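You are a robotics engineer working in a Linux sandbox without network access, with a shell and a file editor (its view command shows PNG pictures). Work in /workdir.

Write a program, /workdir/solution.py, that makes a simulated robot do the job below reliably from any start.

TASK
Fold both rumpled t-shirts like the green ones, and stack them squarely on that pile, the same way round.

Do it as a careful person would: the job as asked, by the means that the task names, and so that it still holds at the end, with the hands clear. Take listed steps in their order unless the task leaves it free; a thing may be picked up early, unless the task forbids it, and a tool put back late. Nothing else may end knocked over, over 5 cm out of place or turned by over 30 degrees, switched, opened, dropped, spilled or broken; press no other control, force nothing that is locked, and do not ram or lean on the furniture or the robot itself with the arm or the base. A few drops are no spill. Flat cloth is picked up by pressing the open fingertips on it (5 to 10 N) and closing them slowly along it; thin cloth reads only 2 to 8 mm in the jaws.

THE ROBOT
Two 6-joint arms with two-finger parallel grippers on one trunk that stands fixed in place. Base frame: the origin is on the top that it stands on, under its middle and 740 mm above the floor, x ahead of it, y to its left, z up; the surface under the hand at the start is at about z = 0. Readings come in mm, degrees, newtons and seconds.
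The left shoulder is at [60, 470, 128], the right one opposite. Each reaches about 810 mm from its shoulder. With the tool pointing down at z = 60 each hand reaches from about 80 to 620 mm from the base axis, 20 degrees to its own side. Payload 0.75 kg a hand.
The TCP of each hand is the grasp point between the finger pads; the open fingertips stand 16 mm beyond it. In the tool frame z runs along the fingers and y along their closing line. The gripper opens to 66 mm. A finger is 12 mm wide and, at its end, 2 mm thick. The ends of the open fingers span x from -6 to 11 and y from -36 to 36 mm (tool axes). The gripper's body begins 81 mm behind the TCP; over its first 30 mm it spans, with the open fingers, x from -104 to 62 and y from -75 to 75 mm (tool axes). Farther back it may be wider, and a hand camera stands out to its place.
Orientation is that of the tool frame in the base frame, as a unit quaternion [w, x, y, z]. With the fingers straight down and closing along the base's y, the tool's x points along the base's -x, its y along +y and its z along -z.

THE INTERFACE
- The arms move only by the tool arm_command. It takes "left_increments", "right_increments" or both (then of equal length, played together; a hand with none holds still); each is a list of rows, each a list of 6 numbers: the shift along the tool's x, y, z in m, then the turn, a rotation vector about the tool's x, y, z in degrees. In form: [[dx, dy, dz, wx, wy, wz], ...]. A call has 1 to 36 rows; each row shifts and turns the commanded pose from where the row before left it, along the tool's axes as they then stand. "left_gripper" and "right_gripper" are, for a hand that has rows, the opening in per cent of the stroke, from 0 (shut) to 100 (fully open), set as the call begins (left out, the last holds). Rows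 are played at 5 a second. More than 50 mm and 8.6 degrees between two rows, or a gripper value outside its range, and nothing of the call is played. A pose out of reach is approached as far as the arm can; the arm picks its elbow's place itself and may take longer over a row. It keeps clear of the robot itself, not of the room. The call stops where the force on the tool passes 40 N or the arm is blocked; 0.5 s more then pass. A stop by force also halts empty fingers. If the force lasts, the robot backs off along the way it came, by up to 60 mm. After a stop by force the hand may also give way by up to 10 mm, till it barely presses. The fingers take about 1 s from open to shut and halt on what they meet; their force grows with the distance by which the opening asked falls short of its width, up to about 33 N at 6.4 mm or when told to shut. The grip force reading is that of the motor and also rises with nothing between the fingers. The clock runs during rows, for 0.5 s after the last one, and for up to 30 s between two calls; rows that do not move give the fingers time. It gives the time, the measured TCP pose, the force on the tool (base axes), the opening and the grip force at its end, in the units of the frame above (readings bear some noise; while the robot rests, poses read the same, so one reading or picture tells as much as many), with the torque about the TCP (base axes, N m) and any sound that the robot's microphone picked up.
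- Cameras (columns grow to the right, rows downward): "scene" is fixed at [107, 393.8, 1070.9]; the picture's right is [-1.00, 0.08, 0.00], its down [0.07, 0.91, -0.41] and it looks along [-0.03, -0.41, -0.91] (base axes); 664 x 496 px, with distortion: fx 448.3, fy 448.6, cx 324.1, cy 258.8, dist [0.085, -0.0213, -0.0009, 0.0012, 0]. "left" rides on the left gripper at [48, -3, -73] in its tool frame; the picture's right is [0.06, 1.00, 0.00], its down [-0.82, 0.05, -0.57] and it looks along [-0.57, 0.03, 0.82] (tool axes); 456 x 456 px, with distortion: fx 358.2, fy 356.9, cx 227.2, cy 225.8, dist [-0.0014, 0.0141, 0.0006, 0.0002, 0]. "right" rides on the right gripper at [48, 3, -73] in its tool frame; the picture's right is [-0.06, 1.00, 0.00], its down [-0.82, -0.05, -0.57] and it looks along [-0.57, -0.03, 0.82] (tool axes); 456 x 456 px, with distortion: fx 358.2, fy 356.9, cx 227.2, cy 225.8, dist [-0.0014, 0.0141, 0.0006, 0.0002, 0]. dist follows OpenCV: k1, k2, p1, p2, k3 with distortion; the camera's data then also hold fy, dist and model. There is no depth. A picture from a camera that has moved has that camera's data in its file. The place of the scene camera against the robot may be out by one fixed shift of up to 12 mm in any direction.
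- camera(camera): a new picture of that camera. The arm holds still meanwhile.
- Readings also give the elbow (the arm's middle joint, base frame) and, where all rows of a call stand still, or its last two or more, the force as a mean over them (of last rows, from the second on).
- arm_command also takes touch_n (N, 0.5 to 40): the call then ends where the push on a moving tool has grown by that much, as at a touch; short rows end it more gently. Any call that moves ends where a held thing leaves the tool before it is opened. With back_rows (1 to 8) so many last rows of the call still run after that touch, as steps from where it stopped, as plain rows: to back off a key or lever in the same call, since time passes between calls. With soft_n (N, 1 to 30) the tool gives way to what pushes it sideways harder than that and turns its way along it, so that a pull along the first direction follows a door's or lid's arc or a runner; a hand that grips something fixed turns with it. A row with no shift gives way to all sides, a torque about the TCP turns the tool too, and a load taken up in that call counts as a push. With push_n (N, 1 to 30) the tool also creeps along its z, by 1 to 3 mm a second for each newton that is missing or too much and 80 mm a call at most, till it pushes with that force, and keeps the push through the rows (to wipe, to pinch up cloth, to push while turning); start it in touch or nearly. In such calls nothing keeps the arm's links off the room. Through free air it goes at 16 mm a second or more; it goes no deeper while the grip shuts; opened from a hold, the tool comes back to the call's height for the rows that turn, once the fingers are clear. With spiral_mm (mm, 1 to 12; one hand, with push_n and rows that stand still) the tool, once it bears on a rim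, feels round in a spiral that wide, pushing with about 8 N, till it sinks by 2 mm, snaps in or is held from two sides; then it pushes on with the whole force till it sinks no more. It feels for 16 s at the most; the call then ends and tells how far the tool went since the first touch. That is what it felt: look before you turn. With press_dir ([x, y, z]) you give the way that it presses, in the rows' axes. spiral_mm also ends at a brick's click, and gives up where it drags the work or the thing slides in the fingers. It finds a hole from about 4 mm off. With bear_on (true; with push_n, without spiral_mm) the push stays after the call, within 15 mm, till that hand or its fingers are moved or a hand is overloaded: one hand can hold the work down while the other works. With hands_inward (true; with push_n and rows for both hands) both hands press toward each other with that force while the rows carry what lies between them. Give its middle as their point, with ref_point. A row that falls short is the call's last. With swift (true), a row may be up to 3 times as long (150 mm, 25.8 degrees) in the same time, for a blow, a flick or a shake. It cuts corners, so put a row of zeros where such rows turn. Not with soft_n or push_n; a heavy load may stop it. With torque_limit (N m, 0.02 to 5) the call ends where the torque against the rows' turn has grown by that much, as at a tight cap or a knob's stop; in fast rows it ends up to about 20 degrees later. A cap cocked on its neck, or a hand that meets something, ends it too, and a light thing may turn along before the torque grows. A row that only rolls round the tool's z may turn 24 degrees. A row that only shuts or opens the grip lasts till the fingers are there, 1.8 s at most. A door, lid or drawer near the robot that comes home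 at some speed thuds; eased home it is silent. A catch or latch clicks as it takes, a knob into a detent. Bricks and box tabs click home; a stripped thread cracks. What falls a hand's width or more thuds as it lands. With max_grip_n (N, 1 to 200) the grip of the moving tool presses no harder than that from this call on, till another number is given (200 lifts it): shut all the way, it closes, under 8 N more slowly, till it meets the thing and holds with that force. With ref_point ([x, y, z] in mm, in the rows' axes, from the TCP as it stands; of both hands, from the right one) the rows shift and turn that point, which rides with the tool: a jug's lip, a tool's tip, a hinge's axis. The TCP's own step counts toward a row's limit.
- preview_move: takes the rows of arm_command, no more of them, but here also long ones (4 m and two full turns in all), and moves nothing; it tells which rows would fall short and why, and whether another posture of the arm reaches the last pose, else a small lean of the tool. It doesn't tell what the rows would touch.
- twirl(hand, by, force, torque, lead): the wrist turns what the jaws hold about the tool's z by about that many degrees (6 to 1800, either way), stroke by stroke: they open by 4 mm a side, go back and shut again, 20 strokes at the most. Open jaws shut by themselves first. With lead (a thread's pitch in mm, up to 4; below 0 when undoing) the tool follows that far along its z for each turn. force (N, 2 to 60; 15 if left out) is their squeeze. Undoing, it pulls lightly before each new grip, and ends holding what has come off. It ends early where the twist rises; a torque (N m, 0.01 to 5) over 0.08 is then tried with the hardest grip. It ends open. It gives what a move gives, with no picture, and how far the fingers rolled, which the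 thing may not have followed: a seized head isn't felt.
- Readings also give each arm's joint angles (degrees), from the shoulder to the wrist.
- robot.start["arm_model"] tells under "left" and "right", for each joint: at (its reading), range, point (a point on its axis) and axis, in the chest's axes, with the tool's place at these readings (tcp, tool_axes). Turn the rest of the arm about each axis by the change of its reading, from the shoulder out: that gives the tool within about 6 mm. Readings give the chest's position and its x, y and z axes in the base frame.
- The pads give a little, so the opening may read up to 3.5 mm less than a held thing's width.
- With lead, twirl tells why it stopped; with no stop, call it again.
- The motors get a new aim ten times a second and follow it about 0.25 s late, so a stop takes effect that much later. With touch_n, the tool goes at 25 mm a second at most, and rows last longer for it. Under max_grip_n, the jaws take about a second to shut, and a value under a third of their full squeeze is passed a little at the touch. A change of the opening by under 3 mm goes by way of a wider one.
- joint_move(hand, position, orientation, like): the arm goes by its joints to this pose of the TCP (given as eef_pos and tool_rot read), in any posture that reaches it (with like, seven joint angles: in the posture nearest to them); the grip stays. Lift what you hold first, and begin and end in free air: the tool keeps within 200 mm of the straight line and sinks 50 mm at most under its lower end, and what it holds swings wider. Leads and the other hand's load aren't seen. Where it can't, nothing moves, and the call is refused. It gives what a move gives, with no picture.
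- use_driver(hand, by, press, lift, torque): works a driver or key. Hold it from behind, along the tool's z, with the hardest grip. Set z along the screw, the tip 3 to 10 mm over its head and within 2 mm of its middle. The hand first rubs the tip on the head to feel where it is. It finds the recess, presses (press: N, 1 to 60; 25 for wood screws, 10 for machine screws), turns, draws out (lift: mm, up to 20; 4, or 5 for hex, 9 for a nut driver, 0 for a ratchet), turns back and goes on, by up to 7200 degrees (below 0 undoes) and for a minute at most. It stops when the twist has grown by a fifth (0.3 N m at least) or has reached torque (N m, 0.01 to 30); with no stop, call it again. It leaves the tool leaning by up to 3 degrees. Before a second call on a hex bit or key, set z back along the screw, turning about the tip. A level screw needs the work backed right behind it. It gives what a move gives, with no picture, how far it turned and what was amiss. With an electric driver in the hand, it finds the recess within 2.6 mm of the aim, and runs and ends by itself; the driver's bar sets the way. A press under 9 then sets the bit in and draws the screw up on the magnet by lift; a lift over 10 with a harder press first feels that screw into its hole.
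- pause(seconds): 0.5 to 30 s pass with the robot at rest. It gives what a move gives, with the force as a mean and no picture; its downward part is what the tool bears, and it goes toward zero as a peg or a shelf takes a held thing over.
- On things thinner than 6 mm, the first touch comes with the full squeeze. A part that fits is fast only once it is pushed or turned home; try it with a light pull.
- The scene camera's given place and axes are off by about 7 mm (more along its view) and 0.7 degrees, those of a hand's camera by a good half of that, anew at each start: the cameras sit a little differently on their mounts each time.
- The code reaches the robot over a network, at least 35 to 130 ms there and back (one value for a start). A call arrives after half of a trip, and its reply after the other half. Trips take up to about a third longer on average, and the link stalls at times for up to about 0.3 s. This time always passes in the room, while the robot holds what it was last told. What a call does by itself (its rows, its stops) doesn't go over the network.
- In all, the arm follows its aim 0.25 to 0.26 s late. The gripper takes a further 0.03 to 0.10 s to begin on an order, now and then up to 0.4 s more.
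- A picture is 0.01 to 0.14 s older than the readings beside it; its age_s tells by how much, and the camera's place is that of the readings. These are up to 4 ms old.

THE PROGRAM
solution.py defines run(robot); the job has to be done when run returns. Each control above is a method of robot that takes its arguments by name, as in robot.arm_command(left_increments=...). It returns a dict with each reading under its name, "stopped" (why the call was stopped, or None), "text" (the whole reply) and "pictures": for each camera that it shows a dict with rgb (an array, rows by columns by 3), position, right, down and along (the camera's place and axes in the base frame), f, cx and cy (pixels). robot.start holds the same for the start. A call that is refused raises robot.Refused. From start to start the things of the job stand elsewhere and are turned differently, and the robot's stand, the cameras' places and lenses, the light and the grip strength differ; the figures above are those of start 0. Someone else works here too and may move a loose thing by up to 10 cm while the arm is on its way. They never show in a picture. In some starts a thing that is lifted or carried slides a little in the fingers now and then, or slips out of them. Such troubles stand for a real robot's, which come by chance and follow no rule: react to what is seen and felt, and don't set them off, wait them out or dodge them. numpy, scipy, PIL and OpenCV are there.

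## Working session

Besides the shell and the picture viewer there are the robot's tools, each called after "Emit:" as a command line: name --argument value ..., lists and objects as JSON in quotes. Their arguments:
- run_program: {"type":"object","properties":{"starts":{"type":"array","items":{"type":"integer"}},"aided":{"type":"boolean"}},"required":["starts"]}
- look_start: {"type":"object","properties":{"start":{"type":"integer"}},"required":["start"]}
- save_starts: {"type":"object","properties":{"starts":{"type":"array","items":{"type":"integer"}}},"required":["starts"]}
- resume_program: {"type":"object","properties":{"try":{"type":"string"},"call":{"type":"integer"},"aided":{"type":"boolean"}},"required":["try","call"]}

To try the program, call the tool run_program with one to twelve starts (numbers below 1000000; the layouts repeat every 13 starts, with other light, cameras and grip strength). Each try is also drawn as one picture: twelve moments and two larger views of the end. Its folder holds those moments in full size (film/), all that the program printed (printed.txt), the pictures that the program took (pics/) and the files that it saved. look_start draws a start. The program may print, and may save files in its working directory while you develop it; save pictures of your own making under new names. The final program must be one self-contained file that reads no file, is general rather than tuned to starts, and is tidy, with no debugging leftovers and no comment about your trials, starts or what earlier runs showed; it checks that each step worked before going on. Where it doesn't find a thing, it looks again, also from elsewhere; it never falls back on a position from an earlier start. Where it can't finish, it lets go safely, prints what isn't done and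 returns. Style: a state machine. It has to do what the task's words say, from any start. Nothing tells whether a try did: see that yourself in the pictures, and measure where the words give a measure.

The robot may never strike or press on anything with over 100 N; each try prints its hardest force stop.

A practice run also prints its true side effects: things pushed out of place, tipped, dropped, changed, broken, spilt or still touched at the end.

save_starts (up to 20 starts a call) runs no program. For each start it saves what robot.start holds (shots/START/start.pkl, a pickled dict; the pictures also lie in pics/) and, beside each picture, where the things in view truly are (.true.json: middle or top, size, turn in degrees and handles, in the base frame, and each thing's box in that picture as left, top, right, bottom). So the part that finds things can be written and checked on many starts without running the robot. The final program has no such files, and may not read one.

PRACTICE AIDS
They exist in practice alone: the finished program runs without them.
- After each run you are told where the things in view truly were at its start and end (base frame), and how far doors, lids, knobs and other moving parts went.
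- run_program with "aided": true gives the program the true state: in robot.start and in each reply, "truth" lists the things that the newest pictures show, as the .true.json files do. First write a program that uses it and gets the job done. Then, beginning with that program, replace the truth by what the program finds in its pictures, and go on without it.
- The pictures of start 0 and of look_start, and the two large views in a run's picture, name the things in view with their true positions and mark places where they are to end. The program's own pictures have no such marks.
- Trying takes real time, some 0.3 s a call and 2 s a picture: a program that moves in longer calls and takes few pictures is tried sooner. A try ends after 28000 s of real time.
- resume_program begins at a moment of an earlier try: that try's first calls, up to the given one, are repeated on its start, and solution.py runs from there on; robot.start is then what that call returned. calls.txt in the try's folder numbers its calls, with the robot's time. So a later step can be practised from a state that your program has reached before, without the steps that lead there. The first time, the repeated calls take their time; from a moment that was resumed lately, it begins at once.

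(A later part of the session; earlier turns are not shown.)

```bash
cd /workdir; cat src/f_job.py
```

```text
# ---------------------------------------------------------------- the job
# The shirts are laid out and folded on the free table between the trunk, the pile and the table's front edge.

MIDDLE = -58.0
NEAR_LIMIT, FAR_LIMIT, BEYOND_EDGE = 116.0, 460.0, 545.0
WORK_AREA = np.array([[60, 190], [500, 190], [500, -330], [60, -330]], float)
HANGING_PLACE, STRIP_PLACE = np.array([290.0, -70.0]), np.array([228.0, -115.0])
BOARD_X, BOARD_HEADING, STRIP_HEADING = 222.0, 85.0, 15.0
MOST_LAYS, MOST_SETBACKS, MOST_REFOLDS = 28, 18, 3


class Shirt:
    def __init__(self, colour, cloth):
        self.colour = colour
        self.last_seen = MAP_XY[cloth][::97]
        self.frame = self.lower_edges = self.flaw = None
        self.folded = False
        self.sides_folded = self.lays = self.opened = self.spreads = self.refolds = self.pulls = 0

    def gets_refolded(self):
        self.refolds += 1
        return self.refolds <= MOST_REFOLDS


class Job:
    """The state machine: each state does one step and returns the next state."""

    def __init__(self, robot):
        self.robot = robot
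        self.hands = Hands(robot)
        self.arms, self.eyes = self.hands.arms, self.hands.eyes
        self.waiting, self.stacked, self.faults = [], [], []
        self.shirt = self.sight = self.pile = self.pile_seen = self.pile_sight = None
        self.setbacks = []

    # -------- looking

    def look(self, shirt, z=4.0):
        self.sight = self.hands.look(shirt.colour, shirt.last_seen, z)
        shirt.last_seen = MAP_XY[self.sight.cloth][::97]
        return self.sight

    def view_pile(self, colour, z):
        """A view from above of the pile, whose top has this colour."""
        hand = self.pile.hand if self.pile else self.arms.nearest_hand(self.pile_seen)
        for _ in range(3):
            view = self.hands.view_from(hand, self.arms.tipped(hand, self.pile_seen - [45.0, 0.0], 300.0, 0.0, (-15.0, 0.0)))
            cloth = view.sight(colour, z).main_part().cloth
            centre = MAP_XY[cloth].mean(axis=0) if area(cloth) > 2000 else self.pile_seen
            if not 18 < norm(centre - self.pile_seen) < 140:
                break
            self.pile_seen = centre
        return view

    def survey(self):
        self.waiting = []
        for view in itertools.chain(self.hands.scene_views(evenly(WORK_AREA, 60.0)), self.hands.hand_views()):
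            for colour in find_colours(view):
                if all(abs(wrap(heading(colour) - heading(s.colour))) > 25 for s in self.waiting):
                    self.waiting.append(Shirt(colour, view.sight(colour, 20.0).main_part().cloth))
            green = view.sight(GREEN, 30.0).main_part().cloth
            if area(green) > 2000:
                self.pile_seen = MAP_XY[green].mean(axis=0)
            if len(self.waiting) >= 2 and self.pile_seen is not None:
                self.waiting = sorted(self.waiting[:2], key=lambda s: s.last_seen[:, 0].mean())
                return self.measure_pile
        raise Missed("the two shirts and the pile are not all to be seen")

    def measure_pile(self):
        """Sees the pile from above, feels its height, and places it exactly by a close look at its print."""
        arms, hand = self.arms, self.arms.nearest_hand(self.pile_seen)
        scene, above = self.eyes.view("scene"), self.view_pile(GREEN, 35.0)
        self.hands.travel({hand: [pose(self.pile_seen, 80.0, 0.0)]})
        for _ in range(8):
            top = arms.tips(hand)[2]
            self.hands.press({hand: arms.aim[hand]}, PINCH_PUSH, wait=5)
            if top - arms.tips(hand)[2] < 4:
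                break
        top = arms.tips(hand)[2]
        chest = near = above.print_centre(GREEN, top)
        for _ in range(2):
            if near is not None:
                arms.move({hand: [arms.at_height(hand, top + 50), pose(near - [25.0, 0.0], top + 50, 0.0)]})
                near = self.eyes.view(hand).print_centre(GREEN, top)
        if near is None:
            raise Missed("the print on the pile is not to be seen")
        on_map = scene.print_centre(GREEN, top)
        if on_map is not None and norm(near - on_map) < 45:
            self.eyes.learn(hand, near, near - on_map, 4.0)
        cloth = above.sight(GREEN, top - 12).main_part().cloth
        block = min((Block(cloth, angle) for angle in (0, 90, 180, 270)), key=lambda b: b.frame.local(chest)[0])
        self.pile = arms.obstacle = Pile(hand, block, near - chest, top)
        log('pile', self.pile.corners().mean(axis=0), block.frame.angle, block.size, 'top', top, 'off', near - chest, 'near', near, 'map', on_map, block.frame.local(chest))
        return self.next_shirt

    def pile_on_map(self):
        return np.array([self.eyes.for_map(self.pile.hand, corner) for corner in self.pile.corners()])

    def next_shirt(self):
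        if not self.waiting or len(self.stacked) >= LIMIT:
            return self.finish
        self.shirt = self.waiting.pop(0)
        return self.make_room

    def make_room(self):
        """Draws a shirt that waits its turn out of the work area."""
        for shirt in self.waiting:
            sight = self.look(shirt, 15.0)
            intruding = MAP_XY[sight.cloth & filled([WORK_AREA])]
            if len(intruding) * CELL ** 2 > 600 and shirt.pulls < 3:
                centre = MAP_XY[sight.cloth].mean(axis=0)
                hand = self.arms.nearest_hand(centre)
                self.hands.pinch({hand: Grip(centre, 0.0, 55.0)}, sight, shirt.colour, care=0.0, thickness=25.0, hover=80.0)
                goal = np.array([360.0, np.clip(centre[1] + SIDE[hand] * (np.ptp(intruding[:, 1]) + 40), -510, 510)])
                way = [pose(goal, z, self.arms.aim[hand][3]) for z in (55.0, 35.0)]
                self.hands.carry({hand: [self.arms.at_height(hand, 55.0), *way]})
                self.hands.let_go({hand: np.zeros(2)}, gap=55.0)
                shirt.last_seen = shirt.last_seen + goal - centre
                shirt.pulls += 1
                return self.make_room
        return self.assess

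    # -------- spreading a shirt out

    def assess(self):
        """Sees how open the shirt lies, and picks the step that brings it nearer to lying flat and face down."""
        shirt, sight = self.shirt, self.look(self.shirt)
        if shirt.lays >= MOST_LAYS:
            self.faults.append("a shirt would not lie flat")
            return self.finish
        if area(sight.cloth) < 0.42 * area(filled([PATTERN])) or area(sight.cloth & filled([self.pile_on_map()])) > 3000:
            return self.unfurl
        shirt.frame, overlap = fit_open(sight)
        local = shirt.frame.local(MAP_XY[sight.cloth])
        collar = min(reach(local, 0, side * NECK[1]) - reach(local, 0, side * SHOULDER[1]) for side in (1, -1))
        widths = [reach(local, 1, along) - reach(local, 1, along, -1) for along in (30, 120, 200)]
        lengths = [reach(local, 0, side * NECK[1]) - reach(local, 0, side * SHOULDER[1], -1) for side in (1, -1)]
        sleeves = [np.max(side * local[:, 1]) - HEM[1] for side in (1, -1)]
        log('open?', overlap, shirt.frame.origin, shirt.frame.angle, 'print', area(sight.printed), 'collar', collar, 'widths', np.array(widths), 'lengths', np.array(lengths), 'sleeves', np.array(sleeves))
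        if overlap < 0.8 or collar < 15:
            return self.open_out
        if sight.face_up or abs(wrap(shirt.frame.angle - BOARD_HEADING)) > 15 or not shirt.spreads:
            return self.spread
        if min(widths) < 2 * HEM[1] - 28 or min(lengths) < NECK[0] - 36 or min(sleeves) < 22 - 8 * shirt.spreads:
            return self.open_out
        shirt.sides_folded = shirt.spreads = 0
        return self.fold_side

    def take_by_tip(self):
        arms, hands = self.arms, self.hands
        options = []
        for tip, inward, share in corners_of(self.sight) + [(deepest(self.sight.cloth), towards(0), 1.0)]:
            hand = arms.nearest_hand(tip)
            grip = {hand: Grip(tip + 12 * inward, heading(inward) + 90, 44.0)}
            cramped = sum(max(0, by) for by in (240 - arms.radius(hand, tip), abs(tip[1]) - 530, 170 - norm(tip), 4 * (tip[0] - FAR_LIMIT)))
            options.append((share + hands.postures(grip, 0.2)[1] / 10000 + cramped / 200 + (hands.tries_at(tip) > 1), hand, grip))
        _, hand, grip = min(options, key=lambda o: o[0])
        hands.pinch(grip, self.sight, self.shirt.colour, care=0.2, thickness=6.0, hover=55.0)
        return hand

    def take_off_pile(self):
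        """Pinches the topmost shirt lightly, so as to leave the one beneath; after each miss, a little harder."""
        hands, hand, level = self.hands, self.pile.hand, self.pile.pressed_top
        sight = self.look(self.shirt, level + 20)
        grip = {hand: Grip(deepest(sight.cloth & filled([self.pile_on_map()])), 0.0, 40.0)}
        hands.pinch(grip, sight, self.shirt.colour, care=0.0, level=level, thickness=20.0, hover=80.0, push=min(4.0 + len(hands.tried), 7))
        hands.carry({hand: self.arms.at_height(hand, level + 380)})
        return hand

    def take_far_tip(self, hand, colour):
        """Trails the shirt that this hand holds, and takes what hung lowest with the other."""
        self.trail(hand)
        sight = self.eyes.view("scene").sight(colour, 4.0).main_part()
        holder = self.eyes.for_map(hand, self.arms.tips(hand))
        tips = [c for c in corners_of(sight) if SIDE[hand] * (holder[1] - c[0][1]) > 100]
        if not tips:
            raise Setback("the shirt's far tip is not to be seen")
        tip, inward, _ = max(tips, key=lambda c: norm(c[0] - holder))
        self.hands.pinch({OTHER[hand]: Grip(tip + 14 * inward, heading(inward) + 90, 44.0)}, sight, colour, care=0.2)

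    def unfurl(self):
        """Passes the shirt from hand to hand till they hold two tips far apart, and lays it out between them."""
        arms, hands = self.arms, self.hands
        self.shirt.opened = self.shirt.spreads = 0
        on_pile = area(self.sight.cloth & filled([self.pile_on_map()])) > 0.4 * area(self.sight.cloth)
        hand = self.take_off_pile() if on_pile else self.take_by_tip()
        for turn in range(3):
            self.take_far_tip(hand, self.shirt.colour)
            span = norm(arms.tips("left") - arms.tips("right"))
            log('span', span)
            if span > 385 - 60 * turn or turn == 2:
                break
            hands.let_go({hand: np.zeros(2)}, gap=55.0)
            hand = OTHER[hand]
        turn = 90 - heading(arms.tips("left") - arms.tips("right"))
        self.lay({h: arms.aim[h][3] + turn for h in HANDS}, span - 10, 300.0, 175.0, MIDDLE + 25, {h: np.zeros(2) for h in HANDS})
        return self.check_pile if on_pile and self.stacked else self.assess

    def trail(self, hand):
        """Lifts the shirt clear of the table and draws it out along it, so that its lowest tip lies farthest off."""
        arms, other = self.arms, OTHER[hand]
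        high, low = {"left": ((300, -160), (145, 220)), "right": ((200, 100), (335, -285))}[hand]
        twist = arms.aim[hand][3] - arms.bearing(hand, arms.aim[hand])
        away = self.hands.rest(other, evenly(WORK_AREA, 60.0))
        way = [arms.at_height(hand, max(260.0, arms.aim[hand][2])), pose(high, 500.0, arms.bearing(hand, high) + twist, 70.0)]
        self.hands.carry({hand: way, other: [away, away]}, [hand], swing=True, speed=330, swift=True, wait=1)
        self.hands.carry({hand: pose(low, 120.0, arms.bearing(hand, low) + twist)}, wait=2)

    def laid_down(self, where):
        self.shirt.last_seen = evenly(where, 50.0)
        self.shirt.lays += 1
        self.shirt.folded = False
        self.hands.tried.clear()

    def lay(self, yaws, span, height, end, middle, wipes):
        """Stretches the shirt between the hands and draws it back over the table's edge, till they are at x = end."""
        arms, hands = self.arms, self.hands

        def abreast(x, y, z, width, lean=20.0):
            poses = {}
            for h in HANDS:
                xy = self.eyes.for_arm(h, self.eyes.on_map((x, y)) + (0, SIDE[h] * width / 2))
                poses[h] = pose(xy, z, np.clip(yaws[h], arms.bearing(h, xy) - 160, arms.bearing(h, xy) + 160), lean)
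            return poses

        def through(*stations):
            return {h: [station[h] for station in stations] for h in HANDS}

        centre = (arms.aim["left"][:2] + arms.aim["right"][:2]) / 2
        hands.carry(through({h: arms.at_height(h, max(110.0, arms.aim[h][2])) for h in HANDS},
                            abreast(max(centre[0], 300.0), MIDDLE - 20, height, span - 25)))
        hands.carry({h: arms.shifted(h, (0, SIDE[h] * 35)) for h in HANDS}, touch_n=7, speed=25)
        width = norm(self.eyes.for_map("left", arms.tips("left")) - self.eyes.for_map("right", arms.tips("right"))) - 4
        log('stretched', span, width)
        middle = min(middle, self.pile.corners()[:, 1].min() - 45 - width / 2)
        hands.carry(through(abreast(BEYOND_EDGE, MIDDLE, height - 50, width), abreast(BEYOND_EDGE - 10, MIDDLE, 110.0, width),
                            abreast(end + 60, middle, 35.0, width, 12.0), abreast(end, middle, 12.0, width, 12.0)))
        hands.let_go(wipes)
        self.laid_down(WORK_AREA)

    def best_hold(self, points, face_up):
        """For two points of the edge, each with the direction into the cloth: the grips and the points by hand, or None.

        Which hand takes which point decides whether the shirt is turned over; face_up tells how it should come to lie.
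        """
        choices = []
        for pair in (points, points[::-1]):
            grips = {h: Grip(xy + 16 * inward, heading(inward) + 90) for h, (xy, inward) in zip(HANDS, pair)}
            line = pair[0][0] - pair[1][0]
            cost = self.hands.postures(grips, 0.7)[1] + 0.5 * wrap(heading(line) - 90) ** 2
            turns_over = (self.shirt.last_seen.mean(axis=0) - pair[0][0]) @ across(line) > 0
            if cost < 8500:
                choices.append((cost + 3000 * ((self.sight.face_up != turns_over) != face_up), grips, pair))
        return min(choices, key=lambda c: c[0])[1:] if choices else None

    def hold_and_lay(self, grips, pair, inward_heading, span, height, end):
        self.hands.pinch(grips, self.sight, self.shirt.colour, care=0.7)
        line = self.arms.tips("left")[:2] - self.arms.tips("right")[:2]
        yaws = {}
        for h, (_, inward) in zip(HANDS, pair):
            relative = wrap(heading(inward) - heading(-SIDE[h] * line))
            wanted = -SIDE[h] * 90 + np.sign(relative) * (90 - inward_heading)
            yaws[h] = self.arms.aim[h][3] + wrap(wanted - heading(inward))
        self.lay(yaws, span, height, end, MIDDLE, {h: -22 * towards(-SIDE[h] * inward_heading) for h in HANDS})

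    def open_out(self):
        """Lays a doubled shirt out again, by its hem if both corners show, or else by what brings them to light."""
        lie = find_lies(self.sight)[0]
        corners = [c for c in corners_of(self.sight) if self.hands.tries_at(c[0]) < 2]
< truncated lines 272-381 >
...ock(self.look(self.shirt, 8.0).cloth, self.shirt.frame.angle)
        log('strip', strip.frame.origin, strip.frame.angle, strip.size, strip.sticks_out, strip.full, np.array([[reach(strip.frame.local(MAP_XY[self.sight.cloth]), 1, u, s) for u in (-160, -80, 0, 80, 140)] for s in (1, -1)]))
        sized = np.abs(strip.size - (NAPE[0], self.pile.block.size[1])).max() < 30
        return strip.frame if sized and strip.sticks_out < 30 and strip.full > 0.9 else None

    def swing_strip(self):
        """Slides the strip round under the open fingertips, to where both hands get at its shoulders."""
        arms, hands = self.arms, self.hands
        frame = self.find_strip()
        if frame is None:
            return self.assess
        spots = {h: (SIDE[h] * 135.0, 0.0) for h in HANDS}
        hands.touch_down({h: Grip(frame.place(spots[h]), frame.angle + 90, STROKE) for h in HANDS}, self.sight, self.shirt.colour,
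                         thickness=12.0, hover=45.0, push=3.0)
        place, turn = self.eyes.on_map(STRIP_PLACE), wrap(STRIP_HEADING - frame.angle)
        ways = {h: [] for h in HANDS}
        for share, h in itertools.product((0.1, 0.4, 0.7, 1), HANDS):
            goal = Frame(frame.origin + share * (place - frame.origin), frame.angle + share * turn)
            ways[h].append(arms.shifted(h, goal.place(1.04 * np.array(spots[h])) - frame.place(spots[h])) + [0, 0, 0, share * turn, 0, 0])
        hands.press(ways, 3.0, speed=80)
        arms.move({h: arms.shifted(h, z=70) for h in HANDS})
        self.shirt.frame = Frame(place, STRIP_HEADING)
        return self.fold_in_half

    def fold_in_half(self):
        """Takes the strip by its shoulders, draws it away from the trunk, and turns its upper half over onto the lower."""
        arms, hands = self.arms, self.hands
        frame = self.find_strip()
        if frame is None:
            return self.assess

        def hem_of(points):
            return np.median([reach(points, 0, aside, -1) for aside in (-50, 0, 50)])

        local = frame.local(MAP_XY[self.sight.cloth])
        hem, neck = hem_of(local), local[:, 0].max()
        sides = np.array([reach(local, 1, hem + 45, SIDE[h]) for h in HANDS])
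        grips = {}
        for h in HANDS:
            side = reach(local, 1, neck - 55, SIDE[h])
            side -= SIDE[h] * (13 + 4 * hands.tries_at(frame.place((neck - 25, side)))) + 2
            corner = frame.place((reach(local, 0, side - SIDE[h] * 3), side))
            grips[h] = edge_grip(corner, -frame.ahead, 33.0, gap=42.0, slant=7.0, follow=1.0)
        hands.pinch(grips, self.sight, self.shirt.colour, care=3.0, thickness=8.0, push=5.0, twists=(-130, 130))
        start = {h: arms.measured(h) for h in HANDS}
        hands.carry({h: [arms.shifted(h, along * frame.ahead - 2 * SIDE[h] * frame.aside, up) for along, up in ((25, 35), (125, 115))]
                     for h in HANDS}, speed=150)
        towed = self.eyes.view("scene").sight(self.shirt.colour, 8.0).cloth & morph(self.sight.cloth, cv2.MORPH_DILATE, 40)
        local = frame.local(MAP_XY[towed])
        drawn = hem_of(local) - hem
        log('drawn', drawn)
        drift = np.array([reach(local, 1, hem + drawn + 45, SIDE[h]) for h in HANDS]) - sides
        sides += drift.mean() if np.ptp(drift) < 10 else 0.0
        drawn = np.clip(drawn, 125, 185)
        self.shirt.lower_edges = {h: frame.place((hem + drawn + 45, aside)) for h, aside in zip(HANDS, sides)}
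        overlap = np.clip(2 * self.pile.block.size[0] + 43 - (neck - hem), 28, 34)
        ways = {}
        for h, grip in grips.items():
            along, aside = frame.local(grip.held)
            end = frame.place((drawn + hem - overlap + neck - along, sides.mean() + aside - 2 * SIDE[h])) + hands.offset[h]
            end = arms.tipped(h, end, hands.floor[h] + 20, arms.aim[h][3], arms.tilt(h) + 12 * frame.ahead)
            ways[h] = arc(start[h] + np.r_[drawn * frame.ahead, 0, 0, 0, 0], end, (0.45, 0.78, 0.97, 1), (128, 68, 14, 0))
        log('half', hem, neck, overlap, 'drawn', drawn, sides, {h: frame.local(g.held).round().tolist() for h, g in grips.items()})
        hands.trace(ways, speed=170)
        hands.let_go({h: -40 * frame.ahead for h in HANDS})
        self.shirt.frame, self.shirt.folded = Frame(frame.origin, frame.angle + 180), True
        return self.check_pile

    # -------- stacking

    def flaw(self, packet, sight):
        """What keeps this folded shirt from being like the green ones, or None."""
        printed = packet.frame.local(MAP_XY[ndimage.binary_fill_holes(sight.printed)])
        log('flaw?', np.diff(packet.bounds - self.pile.block.bounds, axis=0), len(printed) > 9 and roundness(printed))
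        if np.abs(np.diff(packet.bounds - self.pile.block.bounds, axis=0)).max() > 23:
            return "is not the size of the green ones"
        if packet.sticks_out > 13 or packet.full < 0.94:
            return "is not folded square"
        if area(sight.printed) < 2000 or abs(printed[:, 1].mean()) > 20:
            return "does not show its front in the middle"
        return "is not smooth" if roundness(printed) < 0.73 else None

    def flaw_on_pile(self, packet, sight):
        green = self.pile.block
        local = green.frame.local(outline(sight.cloth))
        off = np.array([local.min(axis=0), local.max(axis=0)]) - green.bounds
        log('edges', off)
        if np.abs(off).max() > 22 or abs(wrap(packet.frame.angle - green.frame.angle)) > 9:
            return "does not lie squarely on the pile"
        return self.flaw(packet, sight)

    def over_pile(self, hand, xy, height, yaw, tilt):
        """The pose at this place of the next shirt on the pile. At full stretch the far arm cannot tip its hand sideways."""
        pile = self.pile
        p = self.arms.tipped(hand, pile.block.frame.place(xy) + pile.offsets[hand], pile.pressed_top + height, yaw, tilt)
        return p if hand == pile.hand else pose(p, *p[2:5])

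    def check_pile(self):
        """Sees where the pile lies now. If the shirt stacked before has been disturbed, it is done again first."""
        pile = self.pile
        view = self.view_pile(pile.top_colour, pile.top)
        self.pile_sight = sight = view.sight(pile.top_colour, pile.top - 12).main_part()
        spoilt = True
        if area(sight.cloth) > 2000 or not self.stacked:
            block = Block(sight.cloth, pile.block.frame.angle)
            log('pile again', block.frame.origin - pile.layers[-1][1].frame.origin, block.size, pile.is_as_left(block))
            pile.follow(block, view)
            spoilt = self.stacked and not pile.is_as_left(block) and self.flaw_on_pile(block, sight) and self.stacked[-1].gets_refolded()
        if spoilt:
            pile.layers.pop()
            self.waiting = [self.stacked.pop(), self.shirt]
            self.shirt.pulls = 0
            return self.next_shirt
        return self.aim_at_pile if self.shirt.folded else self.assess

    def aim_at_pile(self):
        """Holds each hand over its corner of the pile, to see what its readings are out by where it will let the shirt go."""
        pile = self.pile
        rim = pile.top - 12 if self.stacked else 5.0
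        for hand in (pile.hand, OTHER[pile.hand]):
            corner = (pile.block.size / 2 + (-12, 6)) * (1, -SIDE[hand])
            for _ in range(2):
                p = self.over_pile(hand, corner, 42.0, wrap(pile.block.frame.angle + 180), (0.0, 0.0))
                near = self.hands.view_from(hand, p + [0, 0, 55, 0, 0, 0], p).sight(pile.top_colour, rim)
                offset, agreement = match(near, self.pile_sight, self.arms.tips(hand)[:2], pile.offsets[hand], 35.0)
                log('aim', hand, pile.offsets[hand], offset, agreement, self.arms.measured(hand))
                if agreement > 0.88:
                    change, pile.offsets[hand] = norm(offset - pile.offsets[hand]), offset
                    if change < 25:
                        break
        return self.stack

    def stack(self):
        """Takes the folded shirt by both sides near its open end, and drapes it onto the pile from the far edge."""
        arms, hands, pile = self.arms, self.hands, self.pile
        packet = Block(self.look(self.shirt, 12.0).cloth, self.shirt.frame.angle)
        flaw = self.flaw(packet, self.sight)
        log('packet', packet.frame.origin, packet.frame.angle, packet.size, packet.sticks_out, packet.full, flaw)
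        if flaw and (self.shirt.gets_refolded() or packet.size.max() > 260):
            return self.unfurl
        frame, goal = packet.frame, pile.block.frame
        local = frame.local(MAP_XY[self.sight.cloth])
        along = packet.size[0] / 2 - 55
        grips, bites = {}, {}
        for h in HANDS:
            edge, inward = frame.place((along, reach(local, 1, along, -SIDE[h]))), SIDE[h] * frame.aside
            # The jaws have to get round the lower half too, whose edge may lie hidden under the upper one.
            bites[h] = np.clip(31 + (self.shirt.lower_edges[h] - edge) @ inward, 34, 46)
            grips[h] = edge_grip(edge, inward, bites[h], gap=bites[h] + 12, slant=620 / (bites[h] + 12), follow=0.7)
        log('bites', bites)
        hands.pinch(grips, self.sight, self.shirt.colour, rock=9.0, care=10.0, thickness=12.0, hover=45.0, push=5.0, twists=(-70, 115))
        turn, drop = wrap(goal.angle - frame.angle), along + packet.size[0] / 2
        grasps = {h: (arms.aim[h][3] + turn, turned(arms.tilt(h), turn)) for h in HANDS}

        def stations(*rows):
            return {h: [self.over_pile(h, frame.local(grips[h].held) - (3 + back * drop, 6 * SIDE[h]), 21 + up * drop, *grasps[h])
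                        for back, up in rows] for h in HANDS}

        hands.carry({h: [arms.shifted(h, -0.1 * drop * frame.ahead, 0.5 * drop),
                         arms.shifted(h, -0.6 * drop * frame.ahead, pile.top + drop + 65)] for h in HANDS}, speed=150)
        hands.trace(stations((0.35, 1.35)), speed=170)
        if P.get('peek'): peek(self, 'scene')
        hands.trace(stations((0.75, 1.15)), speed=120, wait=1)
        hands.trace(stations((0.62, 0.7), (0.3, 0.45), (0.05, 0.2), (0, 0.05), (0, 0)), speed=120)
        if P.get('peek'): peek(self, 'scene')
        self.leave_on_pile({h: (3 - bites[h]) * SIDE[h] * goal.aside for h in HANDS})
        return self.check_stack

    def leave_on_pile(self, wipes):
        """Each hand in turn lets go and brushes its edge flat, while the other keeps the shirt from being drawn along."""
        arms, hands, near = self.arms, self.hands, self.pile.hand
        pin = arms.measured(near) + np.r_[-0.3 * wipes[near], -4, 0, 0, 0]
        hands.let_go({near: wipes[near]}, gap=26.0, rise=8.0)
        hands.trace({near: [pin + [0, 0, 28, 0, 0, 0], pin]}, [], jaws={near: 26.0})
        if P.get('peek'): peek(self, 'scene')
        hands.let_go({OTHER[near]: wipes[OTHER[near]]}, gap=26.0, rise=12.0)
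        arms.move({near: arms.shifted(near, z=75)})
        self.laid_down(self.pile_on_map())

    def check_stack(self):
        pile, shirt = self.pile, self.shirt
        self.hands.park(shirt.last_seen, [OTHER[pile.hand]])
        height = pile.top + pile.SHIRT_HEIGHT
        view = self.view_pile(shirt.colour, height)
        sight = view.sight(shirt.colour, height - 12).main_part()
        block = Block(sight.cloth, pile.block.frame.angle)
        shirt.flaw = self.flaw_on_pile(block, sight) if pile.is_covered(block, view) else "does not cover the pile"
        log('stacked', pile.block.frame.local(block.frame.origin), wrap(block.frame.angle - pile.block.frame.angle), block.size, block.sticks_out, block.full, [[]], shirt.flaw)
        if shirt.flaw and shirt.gets_refolded():
            return self.assess
        pile.layers.append((shirt.colour, block))
        self.stacked.append(shirt)
        return self.next_shirt

    # -------- setbacks and the end

    def after_setback(self, state, why):
        log('SETBACK', repr(why))
        self.setbacks.append((state, why))
        if isinstance(why, Snagged) and len(self.setbacks) < MOST_SETBACKS:
            return self.pull_free
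        return self.recover if len(self.setbacks) <= MOST_SETBACKS + 2 else None

    def pull_free(self):
        """One hand holds the shirt down while the other, on which it is snagged, opens and rises slowly."""
        arms, hands, hand = self.arms, self.hands, self.setbacks[-1][1].hand
        other = OTHER[hand]
        if not hands.holds(other):
            place = HANGING_PLACE + (0, SIDE[hand] * 120)
            hands.travel({hand: [pose(place, 260.0, arms.bearing(hand, place))], other: [hands.rest(other, WORK_AREA)]})
            self.take_far_tip(hand, hands.colour)
        arms.move({hand: arms.at_height(hand, 420.0)}, speed=80, jaws={hand: 55.0})
        hands.set_down(HANGING_PLACE)
        self.laid_down(WORK_AREA)
        return self.make_room

    def recover(self):
        """Puts down what the hands hold, and goes back to the step that can mend things."""
        state, why = next(s for s in reversed(self.setbacks) if s[0] != self.recover)
        if P.get('peeks'): peek(self, 'scene')
        self.hands.set_down(HANGING_PLACE)
        if len(self.setbacks) >= MOST_SETBACKS or state == self.finish:
            self.faults.append(str(why))
            return self.finish
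        if state in (self.survey, self.measure_pile):
            return self.survey
        if state == self.make_room:
            return state
        checks_first = state in (self.swing_strip, self.fold_in_half, self.check_pile, self.aim_at_pile, self.stack, self.check_stack)
        may_repeat = checks_first or (state == self.fold_side and isinstance(why, Missed))
        return state if may_repeat and [s for s, _ in self.setbacks[-4:]].count(state) < 4 else self.assess

    def finish(self):
        self.hands.park(evenly(self.pile_on_map() if self.pile else WORK_AREA, 30.0))
        if P.get('peeks'): peek(self, 'scene')
        return None

    def report(self):
        if len(self.stacked) < 2:
            print(f"Not done: only {len(self.stacked)} of the 2 shirts folded and stacked.")
        for fault in self.faults + [f"a stacked shirt {shirt.flaw}" for shirt in self.stacked if shirt.flaw]:
            print(f"Not done: {fault}.")


def run(robot):
    robot = Spy(robot)
    if RESUME:
        job, state = RESUME(robot) if callable(RESUME) else restore(robot, RESUME)
    else:
        job = Job(robot)
        state = job.survey
    while state:
        log('STATE', state.__name__)
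        dump(job, state)
        P['peek'] = P.get('peeks', {}).get(state.__name__, 0)
        try:
            state = state()
        except (Setback, robot.Refused) as why:
            state = job.after_setback(state, why)
        if (robot.last['clock'] > MAXCLOCK or state and state.__name__ in P.get('stop', ())) and state and state not in (job.finish, job.recover, job.check_stack):
            state = job.finish
    job.report()
```

```bash
cd /workdir; cat src/e_hands.py
```

```text
# ---------------------------------------------------------------- handling cloth

TRAVEL_HEIGHT = 125.0
PINCH_GAP, PINCH_PUSH = 34.0, 6.0


class Grip:
    """Where the open jaws come down, and the heading along which they close.

    With slant, the finger toward that heading stands higher. With follow at 1, that finger keeps its place as they close.
    """

    def __init__(self, centre, closing, gap=PINCH_GAP, slant=0.0, follow=0.0):
        self.centre, self.closing, self.gap, self.slant = np.asarray(centre, float), closing, gap, slant
        ahead, self.raised = gap / 2 * towards(slant)
        self.shift = follow * ahead * towards(closing)
        self.held = self.centre + ahead * towards(closing)


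def edge_grip(edge, inward, bite, gap=PINCH_GAP, slant=0.0, follow=0.0):
    """A grip with one finger outside an edge and the other that far inside it."""
    return Grip(edge + (bite - gap / 2 * towards(slant)[0]) * inward, heading(inward), gap, slant, follow)


def arc(start, end, shares, rises):
    """Way points that turn held cloth over like a page: at each share of the way, so far above the straight line."""
    return [start + (end - start) * share + [0, 0, rise, 0, 0, 0] for share, rise in zip(shares, rises)]


class Hands:
    """Looks for cloth, pinches it up, carries it and lets it go. Places are on the map unless they are poses."""

    def __init__(self, robot):
        self.arms = Arms(robot)
        self.eyes = Eyes(robot, self.arms)
        self.offset = {h: np.zeros(2) for h in HANDS}
        self.floor = {h: 0.0 for h in HANDS}
        self.tried, self.colour = [], None

    # -------- looking

    def rest(self, hand, watched, choice=0):
        """A pose beside the work in which the arm does not hide the watched places from the scene camera."""
        arms, camera = self.arms, self.eyes.scene_camera
        rays = np.c_[watched, np.zeros(len(watched))] - camera
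        rays /= np.linalg.norm(rays, axis=1)[:, None]
        ranked = []
        for inward in (0, -20, 25, 50, 70):
            bearing = -SIDE[hand] * inward
            p = pose(arms.shoulder[hand][:2] + 320 * towards(bearing), 260 if inward < 0 else 200, bearing)
            if p[1] < 500:
                balls = arms.balls(hand, p)
                gaps = np.linalg.norm(np.cross((balls[:, :3] - camera)[:, None], rays), axis=2) - balls[:, 3:]
                ranked.append((np.mean(gaps.min(axis=0) < 15) + abs(inward) / 1000, p))
        return sorted(ranked, key=lambda r: r[0])[choice % len(ranked)][1]

    def travel(self, ways, **options):
        """Takes empty hands up from the table and through their way points, one before the other if they would meet."""
        arms = self.arms
        up = {h: arms.at_height(h, max(TRAVEL_HEIGHT, arms.aim[h][2])) for h in ways}
        plans = [{h: [up[h], up[h] if h == late else way[0], *way] for h, way in ways.items()} for late in ways]
        together = {h: [up[h], *way] for h, way in ways.items()}
        if len(ways) == 2 and arms.clearance_on(together, swing=True) < 4:
            together = max([together, *plans], key=lambda plan: arms.clearance_on(plan, swing=True))
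        arms.move(together, swing=True, speed=400, swift=True, **options)

    def park(self, watched, hands=HANDS, choice=0):
        ways = {h: [self.rest(h, watched, choice)] for h in hands}
        ways = {h: way for h, way in ways.items() if norm(way[0] - self.arms.aim[h]) > 1}
        if ways:
            self.travel(ways, wait=1)
            for h in ways:
                log('   resync', h, self.arms.lag(h))
                self.arms.resync(h)

    def view_from(self, hand, *way):
        self.travel({hand: way}, wait=2, jaws={hand: STROKE})
        return self.eyes.view(hand)

    def view_of(self, xy):
        """The view of a place on the table by the nearer hand's camera."""
        arms = self.arms
        hand = arms.nearest_hand(xy)
        bearing, radius = arms.bearing(hand, xy), np.clip(arms.radius(hand, xy) - 110, 220, 450)
        return self.view_from(hand, pose(arms.shoulder[hand][:2] + radius * towards(bearing), 270.0, bearing))

    def scene_views(self, watched):
        for choice in range(4):
            self.park(watched, choice=choice)
            yield self.eyes.view("scene")

    def hand_views(self):
        for hand, inward in itertools.product(HANDS, (85, 55, 25, 0)):
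            yield self.view_of(self.arms.shoulder[hand][:2] + 380 * towards(-SIDE[hand] * inward))

    def look(self, colour, watched, z):
        """The cloth as the scene camera sees it with the arms out of the way; the hands' cameras add what it misses."""
        off_scene = self.eyes.off_scene
        best, hidden = None, 0.9
        for tries, view in enumerate(self.scene_views(watched)):
            sight = view.sight(colour, z).main_part()
            if sight.hidden_share(off_scene) < hidden:
                best, hidden = sight, sight.hidden_share(off_scene)
            log('look', area(sight.cloth), sight.hidden_share(off_scene))
            if hidden < 0.12 + 0.06 * tries:
                break
        if best is None:
            best = max((view.sight(colour, z).main_part() for view in self.hand_views()), key=lambda s: area(s.cloth))
            if area(best.cloth) < 8000:
                raise Setback("a shirt is not to be seen")
            return best
        cut_off = MAP_XY[best.cloth & off_scene]
        if len(cut_off) > 40:
            spot = cut_off.mean(axis=0)
            near = self.view_of(spot).sight(colour, z)
            shift, agreement = match(near, best, spot, np.zeros(2), 50.0, 130.0)
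            log('patched', spot, shift, agreement)
            best = best.patched(off_scene, near, shift).main_part()
        return best

    def locate(self, hand, sight, colour, z):
        """Finds, with the hand's camera, how far its readings lie from the map here."""
        tips = self.arms.tips(hand)[:2]
        guess, doubt = self.eyes.offset(hand, tips)
        offset, agreement = match(self.eyes.view(hand).sight(colour, z), sight, tips, guess, doubt + 6)
        log('match', hand, tips, 'guess', guess, 'got', offset, agreement)
        if agreement > 0.88 and norm(offset - guess) < 3 * doubt + 15:
            self.eyes.learn(hand, tips, offset, 5.0)
            return offset
        return guess

    # -------- taking hold

    def holds(self, hand):
        return self.arms.jaws[hand] == 0 and 0.8 < self.arms.opening(hand) < 25

    def held_at(self, hand):
        return self.arms.tips(hand)[:2] - self.offset[hand]

    def tries_at(self, xy):
        """How often a grip at this place has been tried since the shirt was last laid down."""
        return sum(norm(xy - tried) < 35 for tried in self.tried)

    def postures(self, grips, care, level=0.0, **limits):
        """The poses for these grips, and their cost."""
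        arms = self.arms
        return arms.best_postures({h: arms.postures(h, self.eyes.for_arm(h, g.centre), level, g.closing, care, g.slant, **limits)
                                   for h, g in grips.items()})

    def press(self, ways, push, **options):
        """A move in which the hands also creep along their fingers till they push with this force."""
        arms = self.arms
        arms.move(ways, push_n=push, **options)
        for h in ways:
            fingers = arms.axes(h)[:, 2]
            crept = np.r_[fingers * (fingers @ (arms.tips(h) - arms.sent[h][:3]) + 1.5), 0, 0, 0]
            arms.sent[h], arms.aim[h] = arms.sent[h] + crept, arms.aim[h] + crept

    def touch_down(self, grips, sight, colour, care=1.0, level=0.0, thickness=4.0, hover=32.0, push=PINCH_PUSH, **limits):
        """Sets the open fingertips on the cloth at each grip, led by the hands' cameras."""
        arms = self.arms
        self.tried += [grip.centre for grip in grips.values()]
        poses, _ = self.postures(grips, care, level, **limits)
        if not poses:
            raise Setback("the hands cannot get at the cloth")
        log('pinch', {h: np.round(p).tolist() for h, p in poses.items()}, arms.clearance(poses))
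        ways = {}
        for h, p in poses.items():
            heights = level + hover + grips[h].raised + np.array([45, 15, 0])
            ways[h] = [pose(p, z, *p[3:]) for z in (max(TRAVEL_HEIGHT, heights[0]), *heights)]
        self.travel(ways, jaws={h: g.gap for h, g in grips.items()})
        if self.eyes.view("scene").sight(colour, level + thickness).has_moved_since(sight):
            raise Missed("the shirt has been moved")
        for h, grip in grips.items():
            self.offset[h] = self.locate(h, sight, colour, level + thickness)
            step = grip.centre - self.held_at(h)
            low = level + max(thickness - grip.raised, grip.raised) + 8
            ways[h] = [arms.shifted(h, step, down) + np.r_[0, 0, 0, arms.lag(h)[3:]] for down in (-5, low - arms.tips(h)[2])]
        arms.move(ways, speed=120)
        misses = {h: g.centre - self.held_at(h) for h, g in grips.items()}
        self.press({h: arms.shifted(h, np.clip(miss, -6, 6)) for h, miss in misses.items()}, push, wait=3 + int(thickness / 4))
        for _ in range(2):
            too_light = {h: arms.aim[h] for h in grips if arms.push(h) < 0.6 * push}
            if too_light:
                self.press(too_light, push, wait=2)
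        for h in grips: log('contact', h, 'miss', grips[h].centre - self.held_at(h), 'z', arms.tips(h)[2] - grips[h].raised, 'F', arms.push(h))
        if P.get('peek'): peek(self, *grips)

    def pinch(self, grips, sight, colour, rock=0.0, **how):
        """Presses the open fingertips on the cloth at each grip and closes them along it."""
        arms = self.arms
        self.colour = colour
        self.touch_down(grips, sight, colour, **how)
        ease = {h: np.clip((arms.push(h) - 14) / 3, -1.5, 3.5) for h in grips}
        closed = {h: arms.shifted(h, g.shift, ease[h], rock * towards(g.closing)) for h, g in grips.items()}
        try:
            arms.move(closed, speed=30, wait=3, jaws=dict.fromkeys(grips, 0.0))
        except Blocked:
            # Cloth that bunches under the fingertips can stop them; a little higher they shut.
            arms.move({h: p + [0, 0, 2, 0, 0, 0] for h, p in closed.items()}, speed=30, wait=4, jaws=dict.fromkeys(grips, 0.0))
        for h in grips:
            self.floor[h] = arms.tips(h)[2]
            log('pinched', h, 'miss', grips[h].held - self.held_at(h), arms.tips(h)[2], arms.opening(h))
        if P.get('peek'): peek(self, *grips)
        if not all(self.holds(h) for h in grips):
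            self.let_go({h: -1.5 * g.shift for h, g in grips.items()}, rise=12.0)
            raise Missed("a hand caught no cloth")

    # -------- carrying and letting go

    def carry(self, ways, holding=None, **options):
        """A move after which the hands must still hold their cloth."""
        self.arms.move(ways, **options)
        for hand in ways if holding is None else holding:
            if not self.holds(hand):
                raise Setback(f"the cloth slipped from the {hand} hand")

    def trace(self, ways, holding=None, **options):
        """Goes through the way points one by one, each time making up for the lag of the soft joints."""
        arms = self.arms
        for points in zip(*ways.values()):
            lags = {h: arms.lag(h) if arms.tips(h)[2] > self.floor[h] + 3 else pose((0, 0), 10, 0) for h in ways}
            self.carry({h: p + lags[h] for h, p in zip(ways, points)}, holding, **options)
            log('   traced', {h: (p - arms.measured(h)).round().astype(int).tolist() for h, p in zip(ways, points)})
            if P.get('peek', 0) > 1: peek(self, 'scene')

    def let_go(self, wipes, gap=22.0, rise=0.0):
        """Opens the jaws and draws each hand off low in its direction, which brushes the pinched edge flat.

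        Above the cloth the jaws shut again, to feel that none has stayed on the fingertips.
        """
        arms = self.arms
        ways = {h: [arms.measured(h) + np.r_[share * wipe, (0.3 + 0.7 * share) * rise, 0, 0, 0] for share in (0.5, 1)]
                for h, wipe in wipes.items()}
        arms.move({h: arms.shifted(h, z=0.3 * rise) for h in wipes}, jaws=dict.fromkeys(wipes, gap))
        if any(wipe.any() for wipe in wipes.values()):
            self.trace(ways, [], speed=120)
        arms.move({h: arms.shifted(h, 0.2 * wipe, 75) for h, wipe in wipes.items()})
        arms.move({h: arms.aim[h] for h in wipes}, jaws=dict.fromkeys(wipes, 0.0))
        log('empty?', [arms.opening(h) for h in wipes])
        for hand in wipes:
            if self.holds(hand):
                raise Snagged(hand)

    def set_down(self, place):
        """Lowers what the hands still hold onto the table near this place, and opens them."""
        arms = self.arms
        holding = [h for h in HANDS if self.holds(h)]
        if any(arms.tips(h)[2] > 50 for h in holding):
            self.park([place], [h for h in HANDS if h not in holding])
            step = place - np.mean([arms.aim[h][:2] for h in holding], axis=0)
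            step -= np.clip(step, -60, 60)
            rise = max(0.0, 320 - arms.aim[holding[0]][2]) if norm(step) > 120 else 0.0
            arms.move({h: [arms.shifted(h, 0.1 * step, 0.7 * rise), arms.shifted(h, step, rise),
                           arms.shifted(h, step, 50 - arms.aim[h][2]) * [1, 1, 1, 1, 0.4, 0]] for h in holding})
        self.let_go({h: np.zeros(2) for h in HANDS}, gap=45.0)
```

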